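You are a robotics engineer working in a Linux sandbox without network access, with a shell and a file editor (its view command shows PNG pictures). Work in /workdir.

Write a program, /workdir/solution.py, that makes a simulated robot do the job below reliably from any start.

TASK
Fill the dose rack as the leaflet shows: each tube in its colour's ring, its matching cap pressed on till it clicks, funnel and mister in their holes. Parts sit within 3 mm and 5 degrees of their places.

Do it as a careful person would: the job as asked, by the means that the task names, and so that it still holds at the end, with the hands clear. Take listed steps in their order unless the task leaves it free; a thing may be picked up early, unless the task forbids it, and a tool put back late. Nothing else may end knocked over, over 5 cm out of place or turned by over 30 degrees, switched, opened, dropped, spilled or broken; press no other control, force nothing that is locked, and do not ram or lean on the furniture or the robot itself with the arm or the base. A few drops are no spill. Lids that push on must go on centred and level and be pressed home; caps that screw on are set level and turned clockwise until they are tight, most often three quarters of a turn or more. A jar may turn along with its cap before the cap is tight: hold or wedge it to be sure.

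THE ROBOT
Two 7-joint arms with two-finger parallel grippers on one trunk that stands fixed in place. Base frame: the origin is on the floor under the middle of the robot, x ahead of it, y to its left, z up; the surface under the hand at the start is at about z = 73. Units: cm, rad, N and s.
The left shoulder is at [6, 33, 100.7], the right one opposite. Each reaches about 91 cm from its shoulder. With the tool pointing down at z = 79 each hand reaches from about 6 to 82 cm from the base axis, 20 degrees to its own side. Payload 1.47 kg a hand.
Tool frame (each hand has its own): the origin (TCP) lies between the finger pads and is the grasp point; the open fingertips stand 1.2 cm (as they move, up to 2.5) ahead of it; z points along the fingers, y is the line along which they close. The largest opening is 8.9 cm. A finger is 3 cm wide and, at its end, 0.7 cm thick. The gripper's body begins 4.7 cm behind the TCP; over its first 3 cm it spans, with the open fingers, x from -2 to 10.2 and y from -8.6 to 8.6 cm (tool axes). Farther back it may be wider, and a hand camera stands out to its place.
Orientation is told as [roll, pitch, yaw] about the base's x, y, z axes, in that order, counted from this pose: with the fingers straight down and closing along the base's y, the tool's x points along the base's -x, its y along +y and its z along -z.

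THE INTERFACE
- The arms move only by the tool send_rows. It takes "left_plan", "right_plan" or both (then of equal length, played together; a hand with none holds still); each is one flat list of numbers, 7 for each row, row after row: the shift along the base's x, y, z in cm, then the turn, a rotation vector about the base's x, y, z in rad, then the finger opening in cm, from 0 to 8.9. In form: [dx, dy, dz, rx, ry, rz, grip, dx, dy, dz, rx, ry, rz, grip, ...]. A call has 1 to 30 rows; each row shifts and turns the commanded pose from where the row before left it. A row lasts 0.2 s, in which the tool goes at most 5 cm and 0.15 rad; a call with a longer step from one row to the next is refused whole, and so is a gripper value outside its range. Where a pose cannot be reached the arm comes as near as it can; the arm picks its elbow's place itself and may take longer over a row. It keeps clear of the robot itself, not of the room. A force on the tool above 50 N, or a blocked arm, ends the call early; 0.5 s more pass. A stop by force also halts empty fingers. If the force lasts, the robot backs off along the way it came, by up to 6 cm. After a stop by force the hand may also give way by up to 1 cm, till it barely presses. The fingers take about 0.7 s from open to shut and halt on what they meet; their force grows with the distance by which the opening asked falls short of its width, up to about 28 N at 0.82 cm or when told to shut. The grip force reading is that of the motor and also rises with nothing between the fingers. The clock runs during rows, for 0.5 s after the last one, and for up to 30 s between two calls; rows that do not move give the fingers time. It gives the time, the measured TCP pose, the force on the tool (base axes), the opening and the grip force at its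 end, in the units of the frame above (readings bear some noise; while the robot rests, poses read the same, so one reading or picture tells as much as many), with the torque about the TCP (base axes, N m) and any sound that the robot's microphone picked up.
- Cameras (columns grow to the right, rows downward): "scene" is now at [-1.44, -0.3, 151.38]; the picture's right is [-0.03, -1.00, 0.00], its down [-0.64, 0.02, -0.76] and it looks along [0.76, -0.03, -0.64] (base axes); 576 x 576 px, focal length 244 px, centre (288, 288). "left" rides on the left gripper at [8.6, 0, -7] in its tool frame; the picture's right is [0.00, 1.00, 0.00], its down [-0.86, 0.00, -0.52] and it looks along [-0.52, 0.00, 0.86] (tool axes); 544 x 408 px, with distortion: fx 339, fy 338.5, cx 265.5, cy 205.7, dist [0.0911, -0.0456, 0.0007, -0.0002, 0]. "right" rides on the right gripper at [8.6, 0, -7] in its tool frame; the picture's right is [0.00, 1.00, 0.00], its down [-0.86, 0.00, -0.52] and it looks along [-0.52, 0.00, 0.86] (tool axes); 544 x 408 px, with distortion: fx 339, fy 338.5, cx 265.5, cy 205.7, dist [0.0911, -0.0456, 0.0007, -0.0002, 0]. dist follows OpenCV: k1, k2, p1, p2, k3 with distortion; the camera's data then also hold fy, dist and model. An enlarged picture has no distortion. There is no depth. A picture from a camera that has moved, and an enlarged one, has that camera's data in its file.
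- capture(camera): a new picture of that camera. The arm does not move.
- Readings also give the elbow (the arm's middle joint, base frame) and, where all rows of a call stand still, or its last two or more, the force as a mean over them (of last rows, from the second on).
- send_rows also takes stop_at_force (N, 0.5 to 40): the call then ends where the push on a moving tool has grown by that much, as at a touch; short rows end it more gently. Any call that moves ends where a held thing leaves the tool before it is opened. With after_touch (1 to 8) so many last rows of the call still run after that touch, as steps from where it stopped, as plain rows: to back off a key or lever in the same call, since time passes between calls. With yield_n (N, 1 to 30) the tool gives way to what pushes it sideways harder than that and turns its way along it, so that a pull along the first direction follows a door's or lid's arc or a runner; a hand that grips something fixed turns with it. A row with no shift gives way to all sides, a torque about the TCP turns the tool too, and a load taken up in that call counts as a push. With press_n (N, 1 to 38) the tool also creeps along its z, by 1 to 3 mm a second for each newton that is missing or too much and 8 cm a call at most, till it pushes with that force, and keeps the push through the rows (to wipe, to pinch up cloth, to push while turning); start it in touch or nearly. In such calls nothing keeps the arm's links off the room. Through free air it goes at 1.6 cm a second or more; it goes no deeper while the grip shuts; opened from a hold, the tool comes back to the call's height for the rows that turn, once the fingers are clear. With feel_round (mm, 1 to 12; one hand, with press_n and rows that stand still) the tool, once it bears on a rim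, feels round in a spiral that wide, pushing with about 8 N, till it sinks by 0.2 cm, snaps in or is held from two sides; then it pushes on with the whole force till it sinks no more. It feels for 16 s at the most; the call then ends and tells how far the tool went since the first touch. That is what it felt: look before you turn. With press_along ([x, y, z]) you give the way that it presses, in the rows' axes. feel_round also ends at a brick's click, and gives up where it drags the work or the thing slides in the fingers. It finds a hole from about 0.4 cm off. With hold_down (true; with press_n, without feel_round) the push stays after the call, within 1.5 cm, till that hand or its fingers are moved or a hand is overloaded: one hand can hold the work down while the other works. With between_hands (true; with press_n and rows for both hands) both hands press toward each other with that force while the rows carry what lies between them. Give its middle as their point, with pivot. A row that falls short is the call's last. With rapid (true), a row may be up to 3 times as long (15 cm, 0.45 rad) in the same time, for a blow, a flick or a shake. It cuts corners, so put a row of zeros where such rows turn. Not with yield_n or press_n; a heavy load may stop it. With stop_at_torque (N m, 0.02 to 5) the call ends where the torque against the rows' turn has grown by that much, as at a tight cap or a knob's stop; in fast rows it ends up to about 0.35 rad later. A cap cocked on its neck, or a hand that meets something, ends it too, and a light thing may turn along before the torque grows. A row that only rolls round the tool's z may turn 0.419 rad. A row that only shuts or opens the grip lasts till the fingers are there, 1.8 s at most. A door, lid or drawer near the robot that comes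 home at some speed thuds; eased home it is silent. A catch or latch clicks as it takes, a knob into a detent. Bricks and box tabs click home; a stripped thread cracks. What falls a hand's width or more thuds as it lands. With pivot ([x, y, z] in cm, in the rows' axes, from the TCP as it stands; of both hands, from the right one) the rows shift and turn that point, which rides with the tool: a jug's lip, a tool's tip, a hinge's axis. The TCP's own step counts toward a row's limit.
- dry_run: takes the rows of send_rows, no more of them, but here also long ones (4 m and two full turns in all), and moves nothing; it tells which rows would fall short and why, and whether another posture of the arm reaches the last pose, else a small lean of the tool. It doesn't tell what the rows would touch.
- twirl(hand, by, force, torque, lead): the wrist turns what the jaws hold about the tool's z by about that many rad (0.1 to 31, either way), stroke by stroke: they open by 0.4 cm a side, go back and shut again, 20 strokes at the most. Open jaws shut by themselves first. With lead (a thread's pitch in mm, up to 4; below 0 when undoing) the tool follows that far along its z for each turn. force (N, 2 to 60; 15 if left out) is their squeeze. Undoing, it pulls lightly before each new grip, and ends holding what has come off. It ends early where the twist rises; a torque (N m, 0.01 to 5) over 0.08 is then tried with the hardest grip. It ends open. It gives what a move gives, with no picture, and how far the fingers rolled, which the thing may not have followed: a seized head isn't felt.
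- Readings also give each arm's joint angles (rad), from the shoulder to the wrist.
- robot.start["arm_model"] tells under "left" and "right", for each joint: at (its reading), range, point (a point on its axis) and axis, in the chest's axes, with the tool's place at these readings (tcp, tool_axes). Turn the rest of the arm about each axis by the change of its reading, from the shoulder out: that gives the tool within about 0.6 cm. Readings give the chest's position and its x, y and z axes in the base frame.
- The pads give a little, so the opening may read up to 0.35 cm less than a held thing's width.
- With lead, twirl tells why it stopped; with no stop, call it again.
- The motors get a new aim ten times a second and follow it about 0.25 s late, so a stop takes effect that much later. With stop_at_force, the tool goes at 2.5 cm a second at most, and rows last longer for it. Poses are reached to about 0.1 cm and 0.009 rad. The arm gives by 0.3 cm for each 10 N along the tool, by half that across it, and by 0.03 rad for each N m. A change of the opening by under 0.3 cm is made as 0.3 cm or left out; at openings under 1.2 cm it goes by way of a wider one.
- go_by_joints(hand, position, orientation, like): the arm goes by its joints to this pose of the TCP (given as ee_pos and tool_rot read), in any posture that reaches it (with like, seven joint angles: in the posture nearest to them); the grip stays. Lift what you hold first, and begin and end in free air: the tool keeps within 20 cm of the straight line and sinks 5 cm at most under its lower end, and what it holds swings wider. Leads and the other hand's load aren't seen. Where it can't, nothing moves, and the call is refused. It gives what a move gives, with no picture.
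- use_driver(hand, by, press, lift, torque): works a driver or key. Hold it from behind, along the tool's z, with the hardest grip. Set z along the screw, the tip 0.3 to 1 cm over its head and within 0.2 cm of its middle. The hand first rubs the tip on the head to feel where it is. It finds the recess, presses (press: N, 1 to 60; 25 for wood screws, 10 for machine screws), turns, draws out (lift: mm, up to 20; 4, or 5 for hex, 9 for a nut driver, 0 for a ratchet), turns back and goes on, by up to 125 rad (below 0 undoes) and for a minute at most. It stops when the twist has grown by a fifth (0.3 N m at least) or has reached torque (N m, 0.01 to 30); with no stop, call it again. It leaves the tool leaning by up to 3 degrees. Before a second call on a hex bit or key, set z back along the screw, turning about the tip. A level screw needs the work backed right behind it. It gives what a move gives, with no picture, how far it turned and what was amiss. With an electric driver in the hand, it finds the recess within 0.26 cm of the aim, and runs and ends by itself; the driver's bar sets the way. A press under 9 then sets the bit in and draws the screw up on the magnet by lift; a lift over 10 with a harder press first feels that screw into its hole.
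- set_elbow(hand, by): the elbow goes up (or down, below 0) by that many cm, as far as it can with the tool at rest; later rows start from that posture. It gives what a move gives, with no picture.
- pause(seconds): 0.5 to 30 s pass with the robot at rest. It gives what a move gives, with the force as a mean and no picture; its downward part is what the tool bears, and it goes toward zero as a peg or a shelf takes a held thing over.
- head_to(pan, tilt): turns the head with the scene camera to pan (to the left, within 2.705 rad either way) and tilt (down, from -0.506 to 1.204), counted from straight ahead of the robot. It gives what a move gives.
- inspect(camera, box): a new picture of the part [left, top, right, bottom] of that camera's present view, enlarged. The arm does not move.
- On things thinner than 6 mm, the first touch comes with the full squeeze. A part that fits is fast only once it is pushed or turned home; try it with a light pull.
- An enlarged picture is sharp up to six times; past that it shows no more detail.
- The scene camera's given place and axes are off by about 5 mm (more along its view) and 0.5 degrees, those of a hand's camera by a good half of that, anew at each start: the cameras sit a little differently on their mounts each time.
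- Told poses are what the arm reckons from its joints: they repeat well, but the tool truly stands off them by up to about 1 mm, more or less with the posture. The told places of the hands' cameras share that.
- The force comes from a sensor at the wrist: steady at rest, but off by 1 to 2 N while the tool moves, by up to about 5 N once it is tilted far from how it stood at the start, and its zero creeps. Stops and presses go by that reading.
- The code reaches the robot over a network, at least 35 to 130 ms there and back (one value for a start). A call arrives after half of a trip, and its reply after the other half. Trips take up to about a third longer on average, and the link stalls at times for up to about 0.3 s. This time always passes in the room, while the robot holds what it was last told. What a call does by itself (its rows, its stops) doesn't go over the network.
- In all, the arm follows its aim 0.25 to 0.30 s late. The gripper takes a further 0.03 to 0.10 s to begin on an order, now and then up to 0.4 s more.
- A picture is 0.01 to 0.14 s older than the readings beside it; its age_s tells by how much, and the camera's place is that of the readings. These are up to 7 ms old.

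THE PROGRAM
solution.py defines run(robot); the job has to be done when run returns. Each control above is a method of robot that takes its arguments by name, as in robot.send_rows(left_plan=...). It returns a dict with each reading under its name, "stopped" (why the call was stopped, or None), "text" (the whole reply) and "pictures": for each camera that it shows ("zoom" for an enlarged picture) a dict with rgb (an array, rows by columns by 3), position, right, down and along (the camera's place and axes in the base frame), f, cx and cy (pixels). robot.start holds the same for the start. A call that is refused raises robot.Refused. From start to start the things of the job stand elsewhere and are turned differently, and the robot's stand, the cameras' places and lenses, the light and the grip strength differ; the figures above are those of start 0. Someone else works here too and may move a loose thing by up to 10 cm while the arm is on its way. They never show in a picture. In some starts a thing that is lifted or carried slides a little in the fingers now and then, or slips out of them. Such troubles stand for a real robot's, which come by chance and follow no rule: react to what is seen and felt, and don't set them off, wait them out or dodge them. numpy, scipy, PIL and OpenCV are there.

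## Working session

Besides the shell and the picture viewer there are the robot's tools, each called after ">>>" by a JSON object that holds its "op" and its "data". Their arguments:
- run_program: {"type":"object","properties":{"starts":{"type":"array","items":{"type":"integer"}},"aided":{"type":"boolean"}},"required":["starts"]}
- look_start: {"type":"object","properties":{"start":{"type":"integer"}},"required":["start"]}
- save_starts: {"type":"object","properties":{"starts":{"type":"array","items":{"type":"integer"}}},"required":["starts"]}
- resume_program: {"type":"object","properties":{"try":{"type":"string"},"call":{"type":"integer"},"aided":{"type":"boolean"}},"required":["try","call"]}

Start 0 reads:
time: 0.0
left_ee_pos: [35.55, 16.33, 109.25]
left_tool_rot: [0.0, 0.0, 0.0]
left_ft_force: [0.0, 0.0, 0.0]
left_torque: [0.0, 0.0, 0.0]
left_opening: 8.88
left_grasp_force: 0.1
left_joint angles: [1.072, -0.52, -0.41, 2.119, -0.201, 1.508, -2.419]
left_elbow: [2.89, 43.11, 128.52]
right_ee_pos: [42.29, -18.73, 106.26]
right_tool_rot: [0.002, 0.0, -0.001]
right_ft_force: [0.0, 0.0, 0.0]
right_torque: [0.0, 0.0, 0.0]
right_opening: 8.88
right_grasp_force: 0.0
right_joint angles: [1.435, -0.503, -0.836, 2.059, -0.368, 1.443, -2.426]
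right_elbow: [8.41, -44.5, 128.1]
chest position: [-0.01, 0.01, 100.72]
chest axes: [[1.0, 0.0004, 0.0], [-0.0004, 1.0, 0.0], [0.0, 0.0, 1.0]]
head pan, tilt: [-0.035, 0.702]
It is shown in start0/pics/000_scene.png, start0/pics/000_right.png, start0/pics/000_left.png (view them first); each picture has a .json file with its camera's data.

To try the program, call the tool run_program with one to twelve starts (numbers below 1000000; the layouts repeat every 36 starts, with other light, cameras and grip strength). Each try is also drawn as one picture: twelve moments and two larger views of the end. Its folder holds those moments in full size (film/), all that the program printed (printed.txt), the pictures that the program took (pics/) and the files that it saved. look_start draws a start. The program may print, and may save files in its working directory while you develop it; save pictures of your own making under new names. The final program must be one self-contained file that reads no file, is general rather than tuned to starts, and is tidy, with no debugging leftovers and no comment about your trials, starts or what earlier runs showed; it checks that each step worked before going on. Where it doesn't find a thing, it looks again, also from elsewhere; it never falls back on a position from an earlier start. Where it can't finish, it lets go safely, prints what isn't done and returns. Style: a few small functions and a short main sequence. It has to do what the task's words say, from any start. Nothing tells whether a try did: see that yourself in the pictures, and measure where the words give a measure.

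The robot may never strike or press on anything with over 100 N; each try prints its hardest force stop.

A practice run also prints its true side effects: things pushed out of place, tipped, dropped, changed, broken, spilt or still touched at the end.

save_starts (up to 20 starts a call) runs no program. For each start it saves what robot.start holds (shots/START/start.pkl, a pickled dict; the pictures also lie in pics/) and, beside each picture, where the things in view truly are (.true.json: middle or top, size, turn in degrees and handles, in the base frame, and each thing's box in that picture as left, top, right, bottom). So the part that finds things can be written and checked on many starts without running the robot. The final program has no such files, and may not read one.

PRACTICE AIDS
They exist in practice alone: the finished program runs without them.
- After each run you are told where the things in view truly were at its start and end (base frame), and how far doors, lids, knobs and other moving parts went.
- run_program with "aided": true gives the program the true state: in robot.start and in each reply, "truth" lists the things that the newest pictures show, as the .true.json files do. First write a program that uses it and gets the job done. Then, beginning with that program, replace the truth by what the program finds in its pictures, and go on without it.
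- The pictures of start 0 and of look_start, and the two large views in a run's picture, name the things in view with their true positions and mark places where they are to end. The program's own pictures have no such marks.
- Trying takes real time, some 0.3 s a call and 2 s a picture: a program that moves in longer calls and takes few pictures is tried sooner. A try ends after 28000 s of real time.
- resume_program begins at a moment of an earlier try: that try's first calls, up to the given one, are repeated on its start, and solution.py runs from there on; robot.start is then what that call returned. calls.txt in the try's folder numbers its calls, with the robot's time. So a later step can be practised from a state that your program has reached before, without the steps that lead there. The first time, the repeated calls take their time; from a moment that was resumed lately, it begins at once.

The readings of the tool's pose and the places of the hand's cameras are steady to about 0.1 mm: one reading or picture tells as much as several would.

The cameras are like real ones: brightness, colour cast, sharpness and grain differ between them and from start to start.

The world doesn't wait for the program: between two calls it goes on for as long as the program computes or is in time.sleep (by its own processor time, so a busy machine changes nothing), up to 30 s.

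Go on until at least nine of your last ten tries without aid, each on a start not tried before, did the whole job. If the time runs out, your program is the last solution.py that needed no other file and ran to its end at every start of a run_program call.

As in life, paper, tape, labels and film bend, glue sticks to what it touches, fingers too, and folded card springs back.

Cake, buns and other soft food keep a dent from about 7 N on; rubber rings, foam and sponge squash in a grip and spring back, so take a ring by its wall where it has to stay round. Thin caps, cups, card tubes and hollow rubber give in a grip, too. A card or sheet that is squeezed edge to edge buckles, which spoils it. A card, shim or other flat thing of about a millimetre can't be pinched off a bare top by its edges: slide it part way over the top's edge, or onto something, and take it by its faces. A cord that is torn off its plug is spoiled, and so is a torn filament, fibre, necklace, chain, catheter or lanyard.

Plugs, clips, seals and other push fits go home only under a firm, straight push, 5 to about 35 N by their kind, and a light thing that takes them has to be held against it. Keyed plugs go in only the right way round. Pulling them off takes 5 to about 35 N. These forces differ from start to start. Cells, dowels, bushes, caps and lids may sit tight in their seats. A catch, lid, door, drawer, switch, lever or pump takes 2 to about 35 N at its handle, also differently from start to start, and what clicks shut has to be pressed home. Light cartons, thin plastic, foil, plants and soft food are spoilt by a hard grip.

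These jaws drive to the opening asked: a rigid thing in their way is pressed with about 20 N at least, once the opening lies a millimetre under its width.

```bash
cd /workdir; ls -laR . | head -50; cat start0/pics/*.json; nproc; python3 -V
```

```text
.:
total 16
drwxr-xr-x  4 agent agent 4096 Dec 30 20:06 .
drwxr-xr-x 22 root  root  4096 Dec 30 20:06 ..
drwxr-xr-x  2 agent agent 4096 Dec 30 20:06 pics
drwxr-xr-x  3 agent agent 4096 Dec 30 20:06 start0

./pics:
total 8
drwxr-xr-x 2 agent agent 4096 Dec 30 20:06 .
drwxr-xr-x 4 agent agent 4096 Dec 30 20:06 ..

./start0:
total 12
drwxr-xr-x 3 agent agent 4096 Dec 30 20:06 .
drwxr-xr-x 4 agent agent 4096 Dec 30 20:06 ..
drwxr-xr-x 2 agent agent 4096 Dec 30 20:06 pics

./start0/pics:
total 1040
drwxr-xr-x 2 agent agent   4096 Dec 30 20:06 .
drwxr-xr-x 3 agent agent   4096 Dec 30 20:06 ..
-rw-r--r-- 1 agent agent    269 Jan  1  1970 000_left.json
-rw-r--r-- 1 agent agent 240427 Jan  1  1970 000_left.png
-rw-r--r-- 1 agent agent    273 Jan  1  1970 000_right.json
-rw-r--r-- 1 agent agent 260270 Jan  1  1970 000_right.png
-rw-r--r-- 1 agent agent    196 Jan  1  1970 000_scene.json
-rw-r--r-- 1 agent agent 538915 Jan  1  1970 000_scene.png
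{"position": [26.98, 16.31, 116.28], "right": [0.0, 1.0, 0.0007], "down": [0.8553, -0.0004, 0.5182], "along": [0.5182, 0.0006, -0.8553], "f": 339.0, "cx": 265.5, "cy": 205.7, "fy": 338.5, "dist": [0.0911, -0.0456, 0.0007, -0.0002, 0], "model": "radial", "age_s": 0.039}{"position": [33.64, -18.72, 113.29], "right": [0.0018, 1.0, 0.0013], "down": [0.8556, -0.0023, 0.5175], "along": [0.5175, 0.0002, -0.8556], "f": 339.0, "cx": 265.5, "cy": 205.7, "fy": 338.5, "dist": [0.0911, -0.0456, 0.0007, -0.0002, 0], "model": "radial", "age_s": 0.021}{"position": [-1.44, -0.3, 151.38], "right": [-0.0339, -0.9994, 0.0], "down": [-0.6446, 0.0218, -0.7642], "along": [0.7638, -0.0259, -0.6449], "f": 244.5, "cx": 288.0, "cy": 288.0, "age_s": 0.018}2
Python 3.13.15
```

View /workdir/start0/pics/000_scene.png

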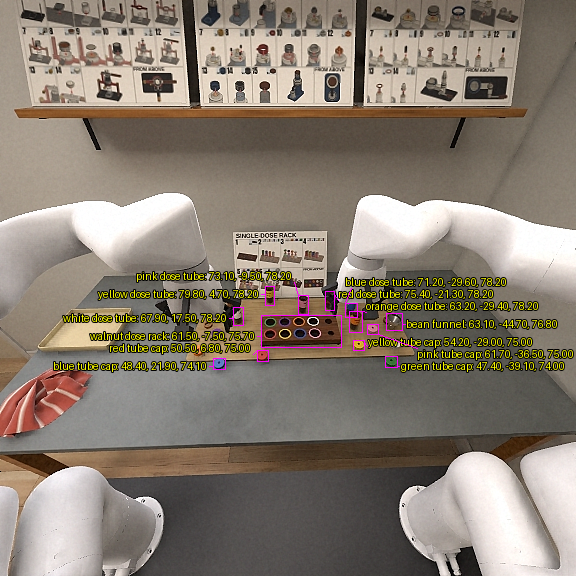

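View /workdir/start0/pics/000_right.png

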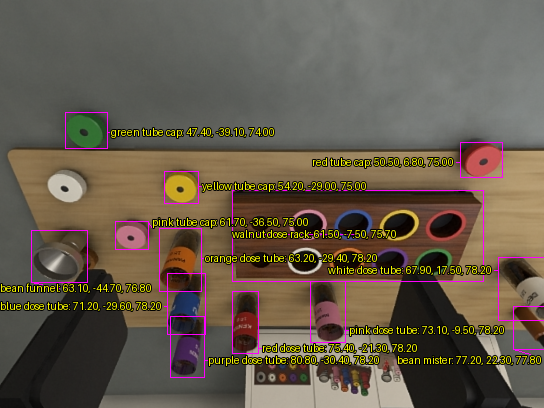

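View /workdir/start0/pics/000_left.png

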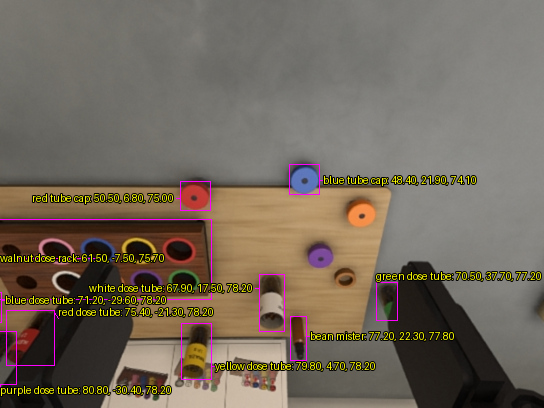

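>>> {"op": "save_starts", "data": {"starts": [0,1,2,3,4,5,6,7,8,9,10,11,12,13,14,15,16,17,18,19]}}

```text
shots/0: start.pkl, pics/000_scene.true.json, pics/000_right.true.json, pics/000_left.true.json
shots/1: start.pkl, pics/000_scene.true.json, pics/000_right.true.json, pics/000_left.true.json
shots/2: start.pkl, pics/000_scene.true.json, pics/000_right.true.json, pics/000_left.true.json
shots/3: start.pkl, pics/000_scene.true.json, pics/000_right.true.json, pics/000_left.true.json
shots/4: start.pkl, pics/000_scene.true.json, pics/000_right.true.json, pics/000_left.true.json
shots/5: start.pkl, pics/000_scene.true.json, pics/000_right.true.json, pics/000_left.true.json
shots/6: start.pkl, pics/000_scene.true.json, pics/000_right.true.json, pics/000_left.true.json
shots/7: start.pkl, pics/000_scene.true.json, pics/000_right.true.json, pics/000_left.true.json
shots/8: start.pkl, pics/000_scene.true.json, pics/000_right.true.json, pics/000_left.true.json
shots/9: start.pkl, pics/000_scene.true.json, pics/000_right.true.json, pics/000_left.true.json
shots/10: start.pkl, pics/000_scene.true.json, pics/000_right.true.json, pics/000_left.true.json
shots/11: start.pkl, pics/000_scene.true.json, pics/000_right.true.json, pics/000_left.true.json
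shots/12: start.pkl, pics/000_scene.true.json, pics/000_right.true.json, pics/000_left.true.json
shots/13: start.pkl, pics/000_scene.true.json, pics/000_right.true.json, pics/000_left.true.json
shots/14: start.pkl, pics/000_scene.true.json, pics/000_right.true.json, pics/000_left.true.json
shots/15: start.pkl, pics/000_scene.true.json, pics/000_right.true.json, pics/000_left.true.json
shots/16: start.pkl, pics/000_scene.true.json, pics/000_right.true.json, pics/000_left.true.json
shots/17: start.pkl, pics/000_scene.true.json, pics/000_right.true.json, pics/000_left.true.json
shots/18: start.pkl, pics/000_scene.true.json, pics/000_right.true.json, pics/000_left.true.json
shots/19: start.pkl, pics/000_scene.true.json, pics/000_right.true.json, pics/000_left.true.json
```

```bash
cd /workdir; ls -R shots | head -30; cat shots/0/*/*scene.true.json shots/0/*scene.true.json 2>/dev/null
```

```text
shots:
0
1
10
11
12
13
14
15
16
17
18
19
2
3
4
5
6
7
8
9

shots/0:
pics
start.pkl

shots/0/pics:
000_left.json
000_left.png
000_left.true.json
{"time_s": 0.0, "things": [{"name": "walnut dose rack", "centre": [61.5, -7.5, 75.7], "size": [30.4, 12.8, 3.5], "yaw": -90.0, "tilt": 0, "foot_top_z": [74.0, 77.5], "box": [261, 315, 341, 347]}, {"name": "red dose tube", "centre": [75.4, -21.3, 78.2], "size": [3.6, 3.6, 8.4], "yaw": -72.0, "tilt": 0, "foot_top_z": [74.0, 82.4], "box": [325, 291, 334, 310]}, {"name": "yellow dose tube", "centre": [79.8, 4.7, 78.2], "size": [3.6, 3.6, 8.4], "yaw": 69.0, "tilt": 0, "foot_top_z": [74.0, 82.4], "box": [265, 286, 274, 305]}, {"name": "blue dose tube", "centre": [71.2, -29.6, 78.2], "size": [3.6, 3.6, 8.4], "yaw": -8.0, "tilt": 0, "foot_top_z": [74.0, 82.4], "box": [345, 303, 357, 317]}, {"name": "pink dose tube", "centre": [73.1, -9.5, 78.2], "size":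 [3.6, 3.6, 8.4], "yaw": 144.0, "tilt": 0, "foot_top_z": [74.0, 82.4], "box": [298, 295, 308, 314]}, {"name": "green dose tube", "centre": [70.5, 37.7, 77.2], "size": [3.6, 3.6, 8.4], "yaw": 19.0, "tilt": 0, "foot_top_z": [73.0, 81.4]}, {"name": "purple dose tube", "centre": [80.8, -30.4, 78.2], "size": [3.6, 3.6, 8.4], "yaw": 17.0, "tilt": 0, "foot_top_z": [74.0, 82.4]}, {"name": "orange dose tube", "centre": [63.2, -29.4, 78.2], "size": [3.6, 3.6, 8.4], "yaw": 104.0, "tilt": 0, "foot_top_z": [74.0, 82.4], "box": [349, 311, 362, 332]}, {"name": "white dose tube", "centre": [67.9, 17.5, 78.2], "size": [3.6, 3.6, 8.4], "yaw": 9.0, "tilt": 0, "foot_top_z": [74.0, 82.4], "box": [233, 307, 243, 325]}, {"name": "bean funnel", "centre": [63.1, -44.7, 76.8], "size": [5.5, 5.5, 5.7], "yaw": -113.0, "tilt": 0, "foot_top_z": [74.0, 79.7], "box": [386, 313, 402, 330]}, {"name": "bean mister", "centre": [77.2, 22.3, 77.8], "size": [2.2, 2.2, 7.6], "yaw": -73.0, "tilt": 0, "foot_top_z": [74.0, 81.6]}, {"name": "red tube cap", "centre": [50.5, 6.8, 75.0], "size": [3.8, 3.8, 2.0], "yaw": -96.0, "tilt": 0, "foot_top_z": [74.0, 76.0], "box": [257, 350, 268, 361]}, {"name": "yellow tube cap", "centre": [54.2, -29.0, 75.0], "size": [3.8, 3.8, 2.0], "yaw": -90.0, "tilt": 0, "foot_top_z": [74.0, 76.0], "box": [353, 340, 364, 350]}, {"name": "blue tube cap", "centre": [48.4, 21.9, 74.1], "size": [3.8, 3.8, 2.0], "yaw": 37.0, "tilt": 6, "foot_top_z": [72.9, 75.4], "box": [213, 358, 225, 369]}, {"name": "pink tube cap", "centre": [61.7, -36.5, 75.0], "size": [3.8, 3.8, 2.0], "yaw": -90.0, "tilt": 0, "foot_top_z": [74.0, 76.0], "box": [367, 324, 378, 334]}, {"name": "green tube cap", "centre": [47.4, -39.1, 74.0], "size": [3.8, 3.8, 2.0], "yaw": 97.0, "tilt": 0, "foot_top_z": [73.0, 75.0], "box":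 [385, 356, 397, 367]}]}
```

>>> {"op": "save_starts", "data": {"starts": [20,21,22,23,24,25,26,27,28,29,30,31,32,33,34,35]}}

```text
shots/20: start.pkl, pics/000_scene.true.json, pics/000_right.true.json, pics/000_left.true.json
shots/21: start.pkl, pics/000_scene.true.json, pics/000_right.true.json, pics/000_left.true.json
shots/22: start.pkl, pics/000_scene.true.json, pics/000_right.true.json, pics/000_left.true.json
shots/23: start.pkl, pics/000_scene.true.json, pics/000_right.true.json, pics/000_left.true.json
shots/24: start.pkl, pics/000_scene.true.json, pics/000_right.true.json, pics/000_left.true.json
shots/25: start.pkl, pics/000_scene.true.json, pics/000_right.true.json, pics/000_left.true.json
shots/26: start.pkl, pics/000_scene.true.json, pics/000_right.true.json, pics/000_left.true.json
shots/27: start.pkl, pics/000_scene.true.json, pics/000_right.true.json, pics/000_left.true.json
shots/28: start.pkl, pics/000_scene.true.json, pics/000_right.true.json, pics/000_left.true.json
shots/29: start.pkl, pics/000_scene.true.json, pics/000_right.true.json, pics/000_left.true.json
shots/30: start.pkl, pics/000_scene.true.json, pics/000_right.true.json, pics/000_left.true.json
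shots/31: start.pkl, pics/000_scene.true.json, pics/000_right.true.json, pics/000_left.true.json
shots/32: start.pkl, pics/000_scene.true.json, pics/000_right.true.json, pics/000_left.true.json
shots/33: start.pkl, pics/000_scene.true.json, pics/000_right.true.json, pics/000_left.true.json
shots/34: start.pkl, pics/000_scene.true.json, pics/000_right.true.json, pics/000_left.true.json
shots/35: start.pkl, pics/000_scene.true.json, pics/000_right.true.json, pics/000_left.true.json
```

```bash
cd /workdir; cat > /tmp/a.py <<'E'
import json,pickle,glob
for s in range(0,4):
    T={}
    for c in ['scene','left','right']:
        d=json.load(open(f'shots/{s}/pics/000_{c}.true.json'))
        if s==0: print(c,[k for k in d])
        for t in d['things']: T[t['name']]=t
    print('---',s)
    for n,t in T.items(): print(n,{k:v for k,v in t.items() if k not in('name','box')})
d=pickle.load(open('shots/0/start.pkl','rb'))
for k,v in d.items():
    if k!='pictures': print(k,':',v)
    else:
        for c,p in v.items(): print(c,{a:(b if a!='rgb' else b.shape) for a,b in p.items()})
E
python3 /tmp/a.py
```

```text
scene ['time_s', 'things']
left ['time_s', 'things']
right ['time_s', 'things']
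--- 0
walnut dose rack {'centre': [61.5, -7.5, 75.7], 'size': [30.4, 12.8, 3.5], 'yaw': -90.0, 'tilt': 0, 'foot_top_z': [74.0, 77.5]}
red dose tube {'centre': [75.4, -21.3, 78.2], 'size': [3.6, 3.6, 8.4], 'yaw': -72.0, 'tilt': 0, 'foot_top_z': [74.0, 82.4]}
yellow dose tube {'centre': [79.8, 4.7, 78.2], 'size': [3.6, 3.6, 8.4], 'yaw': 69.0, 'tilt': 0, 'foot_top_z': [74.0, 82.4]}
blue dose tube {'centre': [71.2, -29.6, 78.2], 'size': [3.6, 3.6, 8.4], 'yaw': -8.0, 'tilt': 0, 'foot_top_z': [74.0, 82.4]}
pink dose tube {'centre': [73.1, -9.5, 78.2], 'size': [3.6, 3.6, 8.4], 'yaw': 144.0, 'tilt': 0, 'foot_top_z': [74.0, 82.4]}
green dose tube {'centre': [70.5, 37.7, 77.2], 'size': [3.6, 3.6, 8.4], 'yaw': 19.0, 'tilt': 0, 'foot_top_z': [73.0, 81.4]}
purple dose tube {'centre': [80.8, -30.4, 78.2], 'size': [3.6, 3.6, 8.4], 'yaw': 17.0, 'tilt': 0, 'foot_top_z': [74.0, 82.4]}
orange dose tube {'centre': [63.2, -29.4, 78.2], 'size': [3.6, 3.6, 8.4], 'yaw': 104.0, 'tilt': 0, 'foot_top_z': [74.0, 82.4]}
white dose tube {'centre': [67.9, 17.5, 78.2], 'size': [3.6, 3.6, 8.4], 'yaw': 9.0, 'tilt': 0, 'foot_top_z': [74.0, 82.4]}
bean funnel {'centre': [63.1, -44.7, 76.8], 'size': [5.5, 5.5, 5.7], 'yaw': -113.0, 'tilt': 0, 'foot_top_z': [74.0, 79.7]}
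bean mister {'centre': [77.2, 22.3, 77.8], 'size': [2.2, 2.2, 7.6], 'yaw': -73.0, 'tilt': 0, 'foot_top_z': [74.0, 81.6]}
red tube cap {'centre': [50.5, 6.8, 75.0], 'size': [3.8, 3.8, 2.0], 'yaw': -96.0, 'tilt': 0, 'foot_top_z': [74.0, 76.0]}
yellow tube cap {'centre': [54.2, -29.0, 75.0], 'size': [3.8, 3.8, 2.0], 'yaw': -90.0, 'tilt': 0, 'foot_top_z': [74.0, 76.0]}
blue tube cap {'centre': [48.4, 21.9, 74.1], 'size': [3.8, 3.8, 2.0], 'yaw': 37.0, 'tilt': 6, 'foot_top_z': [72.9, 75.4]}
pink tube cap {'centre': [61.7, -36.5, 75.0], 'size': [3.8, 3.8, 2.0], 'yaw': -90.0, 'tilt': 0, 'foot_top_z': [74.0, 76.0]}
green tube cap {'centre': [47.4, -39.1, 74.0], 'size': [3.8, 3.8, 2.0], 'yaw': 97.0, 'tilt': 0, 'foot_top_z': [73.0, 75.0]}
--- 1
walnut dose rack {'centre': [54.8, -6.8, 75.3], 'size': [30.4, 12.8, 3.5], 'yaw': 174.0, 'tilt': 2, 'foot_top_z': [73.0, 77.6]}
red dose tube {'centre': [76.3, -11.4, 78.2], 'size': [3.6, 3.6, 8.4], 'yaw': -72.0, 'tilt': 0, 'foot_top_z': [74.0, 82.4]}
yellow dose tube {'centre': [73.4, 13.7, 78.2], 'size': [3.6, 3.6, 8.4], 'yaw': 32.0, 'tilt': 0, 'foot_top_z': [74.0, 82.4]}
blue dose tube {'centre': [77.5, -26.5, 78.2], 'size': [3.6, 3.6, 8.4], 'yaw': -90.0, 'tilt': 0, 'foot_top_z': [74.0, 82.4]}
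pink dose tube {'centre': [66.1, 24.0, 78.2], 'size': [3.6, 3.6, 8.4], 'yaw': 18.0, 'tilt': 0, 'foot_top_z': [74.0, 82.4]}
green dose tube {'centre': [74.0, 37.2, 78.2], 'size': [3.6, 3.6, 8.4], 'yaw': 173.0, 'tilt': 0, 'foot_top_z': [74.0, 82.4]}
purple dose tube {'centre': [75.2, -17.1, 78.2], 'size': [3.6, 3.6, 8.4], 'yaw': 77.0, 'tilt': 0, 'foot_top_z': [74.0, 82.4]}
orange dose tube {'centre': [66.0, -20.7, 78.2], 'size': [3.6, 3.6, 8.4], 'yaw': -96.0, 'tilt': 0, 'foot_top_z': [74.0, 82.4]}
white dose tube {'centre': [69.9, 42.5, 78.2], 'size': [3.6, 3.6, 8.4], 'yaw': -11.0, 'tilt': 0, 'foot_top_z': [74.0, 82.4]}
bean funnel {'centre': [78.2, -34.7, 76.8], 'size': [5.5, 5.5, 5.7], 'yaw': 145.0, 'tilt': 0, 'foot_top_z': [74.0, 79.7]}
bean mister {'centre': [85.8, 36.8, 74.1], 'size': [2.2, 2.2, 7.6], 'yaw': -92.0, 'tilt': 90, 'foot_top_z': [72.7, 75.5]}
red tube cap {'centre': [56.8, 43.9, 75.0], 'size': [3.8, 3.8, 2.0], 'yaw': -11.0, 'tilt': 0, 'foot_top_z': [74.0, 76.0]}
yellow tube cap {'centre': [58.8, -35.3, 75.0], 'size': [3.8, 3.8, 2.0], 'yaw': -1.0, 'tilt': 0, 'foot_top_z': [74.0, 76.0]}
blue tube cap {'centre': [45.3, 26.2, 74.0], 'size': [3.8, 3.8, 2.0], 'yaw': 79.0, 'tilt': 0, 'foot_top_z': [73.0, 75.0]}
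pink tube cap {'centre': [50.7, -32.7, 75.0], 'size': [3.8, 3.8, 2.0], 'yaw': 127.0, 'tilt': 0, 'foot_top_z': [74.0, 76.0]}
green tube cap {'centre': [60.0, -21.0, 75.0], 'size': [3.8, 3.8, 2.0], 'yaw': 76.0, 'tilt': 0, 'foot_top_z': [74.0, 76.0]}
--- 2
walnut dose rack {'centre': [51.5, -22.5, 75.3], 'size': [30.4, 12.8, 3.5], 'yaw': 0.0, 'tilt': 2, 'foot_top_z': [73.0, 77.6]}
red dose tube {'centre': [61.7, -35.1, 78.2], 'size': [3.6, 3.6, 8.4], 'yaw': 20.0, 'tilt': 0, 'foot_top_z': [74.0, 82.4]}
yellow dose tube {'centre': [70.2, 5.8, 78.2], 'size': [3.6, 3.6, 8.4], 'yaw': 87.0, 'tilt': 0, 'foot_top_z': [74.0, 82.4]}
blue dose tube {'centre': [72.5, -41.5, 78.2], 'size': [3.6, 3.6, 8.4], 'yaw': -90.0, 'tilt': 0, 'foot_top_z': [74.0, 82.4]}
pink dose tube {'centre': [61.0, -5.6, 78.2], 'size': [3.6, 3.6, 8.4], 'yaw': 33.0, 'tilt': 0, 'foot_top_z': [74.0, 82.4]}
green dose tube {'centre': [65.9, 25.4, 78.2], 'size': [3.6, 3.6, 8.4], 'yaw': 14.0, 'tilt': 0, 'foot_top_z': [74.0, 82.4]}
purple dose tube {'centre': [70.9, -29.0, 78.2], 'size': [3.6, 3.6, 8.4], 'yaw': 83.0, 'tilt': 0, 'foot_top_z': [74.0, 82.4]}
orange dose tube {'centre': [72.9, -23.5, 78.2], 'size': [3.6, 3.6, 8.4], 'yaw': -95.0, 'tilt': 0, 'foot_top_z': [74.0, 82.4]}
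white dose tube {'centre': [75.5, 21.7, 78.2], 'size': [3.6, 3.6, 8.4], 'yaw': -179.0, 'tilt': 0, 'foot_top_z': [74.0, 82.4]}
bean funnel {'centre': [52.4, -57.1, 75.1], 'size': [5.5, 5.5, 5.7], 'yaw': -60.0, 'tilt': 73, 'foot_top_z': [70.9, 79.3]}
bean mister {'centre': [73.6, 15.0, 77.8], 'size': [2.2, 2.2, 7.6], 'yaw': 127.0, 'tilt': 0, 'foot_top_z': [74.0, 81.6]}
red tube cap {'centre': [46.3, 8.5, 75.0], 'size': [3.8, 3.8, 2.0], 'yaw': 17.0, 'tilt': 0, 'foot_top_z': [74.0, 76.0]}
yellow tube cap {'centre': [40.2, -39.8, 74.0], 'size': [3.8, 3.8, 2.0], 'yaw': -156.0, 'tilt': 0, 'foot_top_z': [73.0, 75.0]}
blue tube cap {'centre': [39.9, 12.7, 74.0], 'size': [3.8, 3.8, 2.0], 'yaw': -116.0, 'tilt': 0, 'foot_top_z': [73.0, 75.0]}
pink tube cap {'centre': [45.8, -46.8, 75.0], 'size': [3.8, 3.8, 2.0], 'yaw': 59.0, 'tilt': 0, 'foot_top_z': [74.0, 76.0]}
green tube cap {'centre': [55.5, -32.9, 75.0], 'size': [3.8, 3.8, 2.0], 'yaw': -172.0, 'tilt': 0, 'foot_top_z': [74.0, 76.0]}
--- 3
walnut dose rack {'centre': [56.5, -2.5, 75.7], 'size': [30.4, 12.8, 3.5], 'yaw': -90.0, 'tilt': 0, 'foot_top_z': [74.0, 77.5]}
red dose tube {'centre': [62.9, -30.2, 78.2], 'size': [3.6, 3.6, 8.4], 'yaw': 102.0, 'tilt': 0, 'foot_top_z': [74.0, 82.4]}
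yellow dose tube {'centre': [73.9, -0.9, 78.2], 'size': [3.6, 3.6, 8.4], 'yaw': 179.0, 'tilt': 0, 'foot_top_z': [74.0, 82.4]}
blue dose tube {'centre': [61.4, -22.8, 78.2], 'size': [3.6, 3.6, 8.4], 'yaw': -159.0, 'tilt': 0, 'foot_top_z': [74.0, 82.4]}
pink dose tube {'centre': [72.6, 4.3, 78.2], 'size': [3.6, 3.6, 8.4], 'yaw': -83.0, 'tilt': 0, 'foot_top_z': [74.0, 82.4]}
green dose tube {'centre': [66.4, 39.2, 78.2], 'size': [3.6, 3.6, 8.4], 'yaw': 173.0, 'tilt': 0, 'foot_top_z': [74.0, 82.4]}
purple dose tube {'centre': [75.2, -21.8, 78.2], 'size': [3.6, 3.6, 8.4], 'yaw': -178.0, 'tilt': 0, 'foot_top_z': [74.0, 82.4]}
orange dose tube {'centre': [71.4, -15.1, 78.2], 'size': [3.6, 3.6, 8.4], 'yaw': 106.0, 'tilt': 0, 'foot_top_z': [74.0, 82.4]}
white dose tube {'centre': [69.6, 26.5, 78.2], 'size': [3.6, 3.6, 8.4], 'yaw': 150.0, 'tilt': 0, 'foot_top_z': [74.0, 82.4]}
bean funnel {'centre': [70.9, -39.3, 76.8], 'size': [5.5, 5.5, 5.7], 'yaw': 162.0, 'tilt': 0, 'foot_top_z': [74.0, 79.7]}
bean mister {'centre': [61.5, 43.9, 76.8], 'size': [2.2, 2.2, 7.6], 'yaw': 109.0, 'tilt': 0, 'foot_top_z': [73.0, 80.6]}
red tube cap {'centre': [47.1, 36.2, 75.0], 'size': [3.8, 3.8, 2.0], 'yaw': 1.0, 'tilt': 0, 'foot_top_z': [74.0, 76.0]}
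yellow tube cap {'centre': [50.4, -39.3, 75.0], 'size': [3.8, 3.8, 2.0], 'yaw': 153.0, 'tilt': 0, 'foot_top_z': [74.0, 76.0]}
blue tube cap {'centre': [55.8, 34.8, 75.0], 'size': [3.8, 3.8, 2.0], 'yaw': -8.0, 'tilt': 0, 'foot_top_z': [74.0, 76.0]}
pink tube cap {'centre': [48.7, -30.4, 75.0], 'size': [3.8, 3.8, 2.0], 'yaw': -128.0, 'tilt': 0, 'foot_top_z': [74.0, 76.0]}
green tube cap {'centre': [41.5, -37.8, 74.0], 'size': [3.8, 3.8, 2.0], 'yaw': 146.0, 'tilt': 0, 'foot_top_z': [73.0, 75.0]}
stopped : None
text : time: 0.0
left_ee_pos: [35.55, 16.33, 109.25]
left_tool_rot: [0.0, 0.0, 0.0]
left_ft_force: [0.0, 0.0, 0.0]
left_torque: [0.0, 0.0, 0.0]
left_opening: 8.88
left_grasp_force: 0.1
left_joint angles: [1.072, -0.52, -0.41, 2.119, -0.201, 1.508, -2.419]
left_elbow: [2.89, 43.11, 128.52]
right_ee_pos: [42.29, -18.73, 106.26]
right_tool_rot: [0.002, 0.0, -0.001]
right_ft_force: [0.0, 0.0, 0.0]
right_torque: [0.0, 0.0, 0.0]
right_opening: 8.88
right_grasp_force: 0.0
right_joint angles: [1.435, -0.503, -0.836, 2.059, -0.368, 1.443, -2.426]
right_elbow: [8.41, -44.5, 128.1]
chest position: [-0.01, 0.01, 100.72]
chest axes: [[1.0, 0.0004, 0.0], [-0.0004, 1.0, 0.0], [0.0, 0.0, 1.0]]
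head pan, tilt: [-0.035, 0.702]
time : 0.0
left_ee_pos : [35.55, 16.33, 109.25]
left_tool_rot : [0.0, 0.0, 0.0]
left_ft_force : [0.0, 0.0, 0.0]
left_torque : [0.0, 0.0, 0.0]
left_opening : 8.88
left_grasp_force : 0.1
left_joint angles : [1.072, -0.52, -0.41, 2.119, -0.201, 1.508, -2.419]
left_elbow : [2.89, 43.11, 128.52]
right_ee_pos : [42.29, -18.73, 106.26]
right_tool_rot : [0.002, 0.0, -0.001]
right_ft_force : [0.0, 0.0, 0.0]
right_torque : [0.0, 0.0, 0.0]
right_opening : 8.88
right_grasp_force : 0.0
right_joint angles : [1.435, -0.503, -0.836, 2.059, -0.368, 1.443, -2.426]
right_elbow : [8.41, -44.5, 128.1]
chest position : [-0.01, 0.01, 100.72]
chest axes : [[1.0, 0.0004, 0.0], [-0.0004, 1.0, 0.0], [0.0, 0.0, 1.0]]
head pan, tilt : [-0.035, 0.702]
scene {'position': array([ -1.44,  -0.3 , 151.38]), 'right': array([-0.0339, -0.9994,  0.    ]), 'down': array([-0.6446,  0.0218, -0.7642]), 'along': array([ 0.7638, -0.0259, -0.6449]), 'f': 244.5, 'cx': 288.0, 'cy': 288.0, 'age_s': 0.018, 'rgb': (576, 576, 3)}
right {'position': array([ 33.64, -18.72, 113.29]), 'right': array([0.0018, 1.    , 0.0013]), 'down': array([ 0.8556, -0.0023,  0.5175]), 'along': array([ 5.175e-01,  2.000e-04, -8.556e-01]), 'f': 339.0, 'cx': 265.5, 'cy': 205.7, 'fy': 338.5, 'dist': array([ 0.0911, -0.0456,  0.0007, -0.0002,  0.    ]), 'model': 'radial', 'age_s': 0.021, 'rgb': (408, 544, 3)}
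left {'position': array([ 26.98,  16.31, 116.28]), 'right': array([0.e+00, 1.e+00, 7.e-04]), 'down': array([ 8.553e-01, -4.000e-04,  5.182e-01]), 'along': array([ 5.182e-01,  6.000e-04, -8.553e-01]), 'f': 339.0, 'cx': 265.5, 'cy': 205.7, 'fy': 338.5, 'dist': array([ 0.0911, -0.0456,  0.0007, -0.0002,  0.    ]), 'model': 'radial', 'age_s': 0.039, 'rgb': (408, 544, 3)}
arm_model : {'left': {'at': [1.07181, -0.51958, -0.41103, 2.11848, -0.20054, 1.50744, -2.41868], 'range': [[-3.05433, 3.05433], [-2.02458, 2.05949], [-3.05433, 3.05433], [-0.05236, 3.15905], [-3.05433, 3.05433], [-1.65806, 3.10669], [-3.05433, 3.05433]], 'point': [[6.0, 33.0, 0.0], [6.0, 33.0, 0.0], [-0.96, 45.78, 25.43], [2.88, 43.11, 27.82], [29.89, 21.33, 33.23], [29.89, 21.33, 33.23], [35.59, 16.31, 23.53]], 'axis': [[0.0, 0.0, -1.0], [0.8781, 0.4785, 0.0], [0.2376, -0.436, -0.868], [0.639, 0.7432, -0.1984], [-0.7483, 0.6603, 0.0633], [0.6617, 0.7498, 0.0004], [-0.0002, -0.0003, 1.0]], 'slides': [False, False, False, False, False, False, False], 'tcp': [35.59, 16.31, 8.55], 'tool_axes': [[-1.0, 0.0001, -0.0002], [0.0001, 1.0, 0.0003], [0.0002, 0.0003, -1.0]]}, 'right': {'at': [1.43536, -0.50335, -0.83654, 2.05966, -0.36792, 1.44409, -2.42601], 'range': [[-3.05433, 3.05433], [-2.02458, 2.05949], [-3.05433, 3.05433], [-0.05236, 3.15905], [-3.05433, 3.05433], [-1.65806, 3.10669], [-3.05433, 3.05433]], 'point': [[6.0, -33.0, 0.0], [6.0, -33.0, 0.0], [4.09, -47.0, 25.67], [8.37, -44.48, 27.36], [36.57, -23.75, 30.22], [36.57, -23.75, 30.22], [42.32, -18.77, 20.52]], 'axis': [[0.0, 0.0, 1.0], [-0.9908, 0.135, 0.0], [-0.0651, -0.4779, 0.876], [-0.5761, 0.7348, 0.358], [0.7499, 0.6494, -0.126], [-0.6545, 0.7561, 0.0014], [-0.0006, 0.0013, -1.0]], 'slides': [False, False, False, False, False, False, False], 'tcp':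 [42.31, -18.75, 5.54], 'tool_axes': [[-1.0, 0.002, 0.0006], [0.002, 1.0, 0.0013], [-0.0006, 0.0013, -1.0]]}}
```

```bash
cd /workdir; cat > /tmp/a.py <<'E'
import json,pickle,glob
import numpy as np
for s in range(0,36):
    T={}
    for c in ['scene','left','right']:
        d=json.load(open(f'shots/{s}/pics/000_{c}.true.json'))
        for t in d['things']: T[t['name']]=t
    r=T['walnut dose rack']
    print(s,len(T),'rack',r['centre'],r['yaw'],r['tilt'],r['size'],[(n,t['centre'],t['tilt'],t['yaw']) for n,t in T.items() if t['tilt']>0 and 'rack' not in n])
    
E
python3 /tmp/a.py
python3 - <<'E'
from PIL import Image
import os
os.makedirs('/workdir/mine',exist_ok=True)
for g in range(3):
    im=Image.new('RGB',(4*480,3*360))
    for i in range(12):
        s=g*12+i
        a=Image.open(f'/workdir/shots/{s}/pics/000_scene.png').crop((128,200,448,440)).resize((480,360),Image.LANCZOS)
        im.paste(a,((i%4)*480,(i//4)*360))
    im.save(f'/workdir/mine/ov{g}.png')
E
```

```text
0 16 rack [61.5, -7.5, 75.7] -90.0 0 [30.4, 12.8, 3.5] [('blue tube cap', [48.4, 21.9, 74.1], 6, 37.0)]
1 16 rack [54.8, -6.8, 75.3] 174.0 2 [30.4, 12.8, 3.5] [('bean mister', [85.8, 36.8, 74.1], 90, -92.0)]
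2 16 rack [51.5, -22.5, 75.3] 0.0 2 [30.4, 12.8, 3.5] [('bean funnel', [52.4, -57.1, 75.1], 73, -60.0)]
3 16 rack [56.5, -2.5, 75.7] -90.0 0 [30.4, 12.8, 3.5] []
4 16 rack [59.7, -14.7, 75.4] -163.0 2 [30.4, 12.8, 3.5] [('bean mister', [75.8, 33.8, 74.1], 90, -179.0)]
5 16 rack [56.5, 2.5, 75.7] -90.0 0 [30.4, 12.8, 3.5] [('blue dose tube', [82.4, -23.0, 74.8], 90, -2.0), ('purple dose tube', [81.6, -17.4, 74.8], 90, 86.0)]
6 16 rack [55.8, 6.8, 75.7] -85.0 0 [30.4, 12.8, 3.5] [('green dose tube', [70.6, 49.7, 74.8], 90, -178.0), ('bean funnel', [74.8, -44.0, 75.1], 72, -177.0)]
7 16 rack [56.5, 6.7, 75.4] -172.0 2 [30.4, 12.8, 3.5] [('green dose tube', [81.5, 37.5, 74.8], 90, 93.0), ('white dose tube', [70.5, 51.2, 74.8], 90, 179.0)]
8 16 rack [56.5, -12.5, 75.7] -90.0 0 [30.4, 12.8, 3.5] [('white dose tube', [64.3, 34.8, 74.8], 90, -2.0)]
9 16 rack [56.5, -7.5, 75.7] -90.0 0 [30.4, 12.8, 3.5] []
10 16 rack [51.4, -13.8, 75.7] 47.0 0 [30.4, 12.8, 3.5] []
11 16 rack [56.5, 2.5, 75.7] -90.0 0 [30.4, 12.8, 3.5] []
12 16 rack [56.5, -2.5, 75.7] -90.0 0 [30.4, 12.8, 3.5] [('white dose tube', [64.5, 44.7, 74.8], 90, -3.0)]
13 16 rack [61.5, -7.5, 75.7] -90.0 0 [30.4, 12.8, 3.5] [('orange dose tube', [87.7, -27.0, 74.8], 90, 91.0), ('blue tube cap', [48.7, 28.5, 74.5], 25, 134.0)]
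14 16 rack [53.6, -9.0, 75.7] -92.0 0 [30.4, 12.8, 3.5] []
15 16 rack [49.7, -4.8, 75.3] 1.0 2 [30.4, 12.8, 3.5] []
16 16 rack [56.5, 2.5, 75.7] -90.0 0 [30.4, 12.8, 3.5] [('green dose tube', [64.7, 50.5, 74.8], 90, 2.0)]
17 16 rack [56.1, -3.7, 75.7] 133.0 0 [30.4, 12.8, 3.5] [('red tube cap', [48.4, 25.8, 74.1], 6, -32.0), ('yellow tube cap', [49.0, -39.1, 74.6], 29, -151.0), ('blue tube cap', [48.4, 17.8, 74.4], 22, -108.0)]
18 16 rack [56.5, -7.5, 75.7] -90.0 0 [30.4, 12.8, 3.5] [('green dose tube', [82.3, 27.8, 74.8], 90, -91.0), ('white dose tube', [66.3, 39.4, 74.8], 90, -178.0), ('bean funnel', [61.8, -52.7, 75.1], 72, 42.0), ('blue tube cap', [43.7, 27.7, 74.5], 25, -157.0)]
19 16 rack [52.7, 1.2, 75.4] 28.0 2 [30.4, 12.8, 3.5] [('white dose tube', [65.8, 50.3, 74.8], 90, -178.0), ('green tube cap', [44.0, -32.8, 74.6], 30, 151.0)]
20 16 rack [56.5, 2.5, 75.7] -90.0 0 [30.4, 12.8, 3.5] [('red dose tube', [82.4, -15.5, 74.8], 90, 0.0), ('blue dose tube', [82.1, -22.3, 74.8], 90, 0.0), ('bean mister', [80.8, 34.0, 74.1], 90, -90.0)]
21 16 rack [50.1, -14.1, 75.3] 4.0 2 [30.4, 12.8, 3.5] [('purple dose tube', [83.4, -40.5, 74.8], 90, 88.0), ('bean mister', [66.9, 33.5, 74.1], 90, -177.0)]
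22 16 rack [53.2, 13.9, 75.3] 1.0 2 [30.4, 12.8, 3.5] [('blue tube cap', [43.7, 33.7, 74.5], 25, -86.0)]
23 16 rack [56.5, 2.5, 75.7] -90.0 0 [30.4, 12.8, 3.5] [('blue tube cap', [43.3, 32.4, 74.4], 20, -122.0)]
24 16 rack [47.0, -23.4, 75.3] -3.0 2 [30.4, 12.8, 3.5] [('pink tube cap', [43.4, -42.5, 74.1], 6, 72.0)]
25 16 rack [56.5, 2.5, 75.7] -90.0 0 [30.4, 12.8, 3.5] [('blue dose tube', [82.0, -13.4, 74.8], 90, 95.0)]
26 16 rack [56.5, 2.5, 75.7] -90.0 0 [30.4, 12.8, 3.5] [('bean funnel', [59.4, -44.0, 75.1], 72, -39.0)]
27 16 rack [56.7, 0.3, 75.7] -48.0 0 [30.4, 12.8, 3.5] [('green dose tube', [87.5, 36.1, 74.8], 90, -87.0), ('bean funnel', [74.1, -42.5, 75.1], 72, 23.0)]
28 16 rack [59.5, 0.8, 75.7] -83.0 0 [30.4, 12.8, 3.5] [('blue dose tube', [88.0, -19.7, 74.8], 90, 92.0), ('purple dose tube', [87.3, -12.2, 74.8], 90, -88.0), ('bean mister', [68.9, 54.1, 74.1], 90, -3.0)]
29 16 rack [61.5, -12.5, 75.7] -90.0 0 [30.4, 12.8, 3.5] [('yellow tube cap', [48.6, -42.1, 74.5], 24, 23.0), ('green tube cap', [48.7, -48.4, 74.5], 25, 63.0)]
30 16 rack [56.5, 2.5, 75.7] -90.0 0 [30.4, 12.8, 3.5] [('green dose tube', [64.6, 51.0, 74.8], 90, 3.0)]
31 16 rack [60.9, -3.7, 75.3] 2.0 2 [30.4, 12.8, 3.5] [('green dose tube', [74.0, 41.0, 74.8], 90, -2.0), ('bean funnel', [69.6, -54.3, 75.1], 72, 142.0)]
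32 16 rack [61.5, -2.5, 75.7] -90.0 0 [30.4, 12.8, 3.5] []
33 16 rack [45.9, -10.5, 75.3] -93.0 5 [30.4, 12.8, 3.5] [('purple dose tube', [82.2, -21.2, 74.8], 90, -90.0)]
34 16 rack [55.3, -7.2, 75.7] -60.0 0 [30.4, 12.8, 3.5] []
35 16 rack [54.1, -11.7, 75.3] -8.0 2 [30.4, 12.8, 3.5] [('red tube cap', [43.7, 6.2, 74.5], 25, -118.0)]
```

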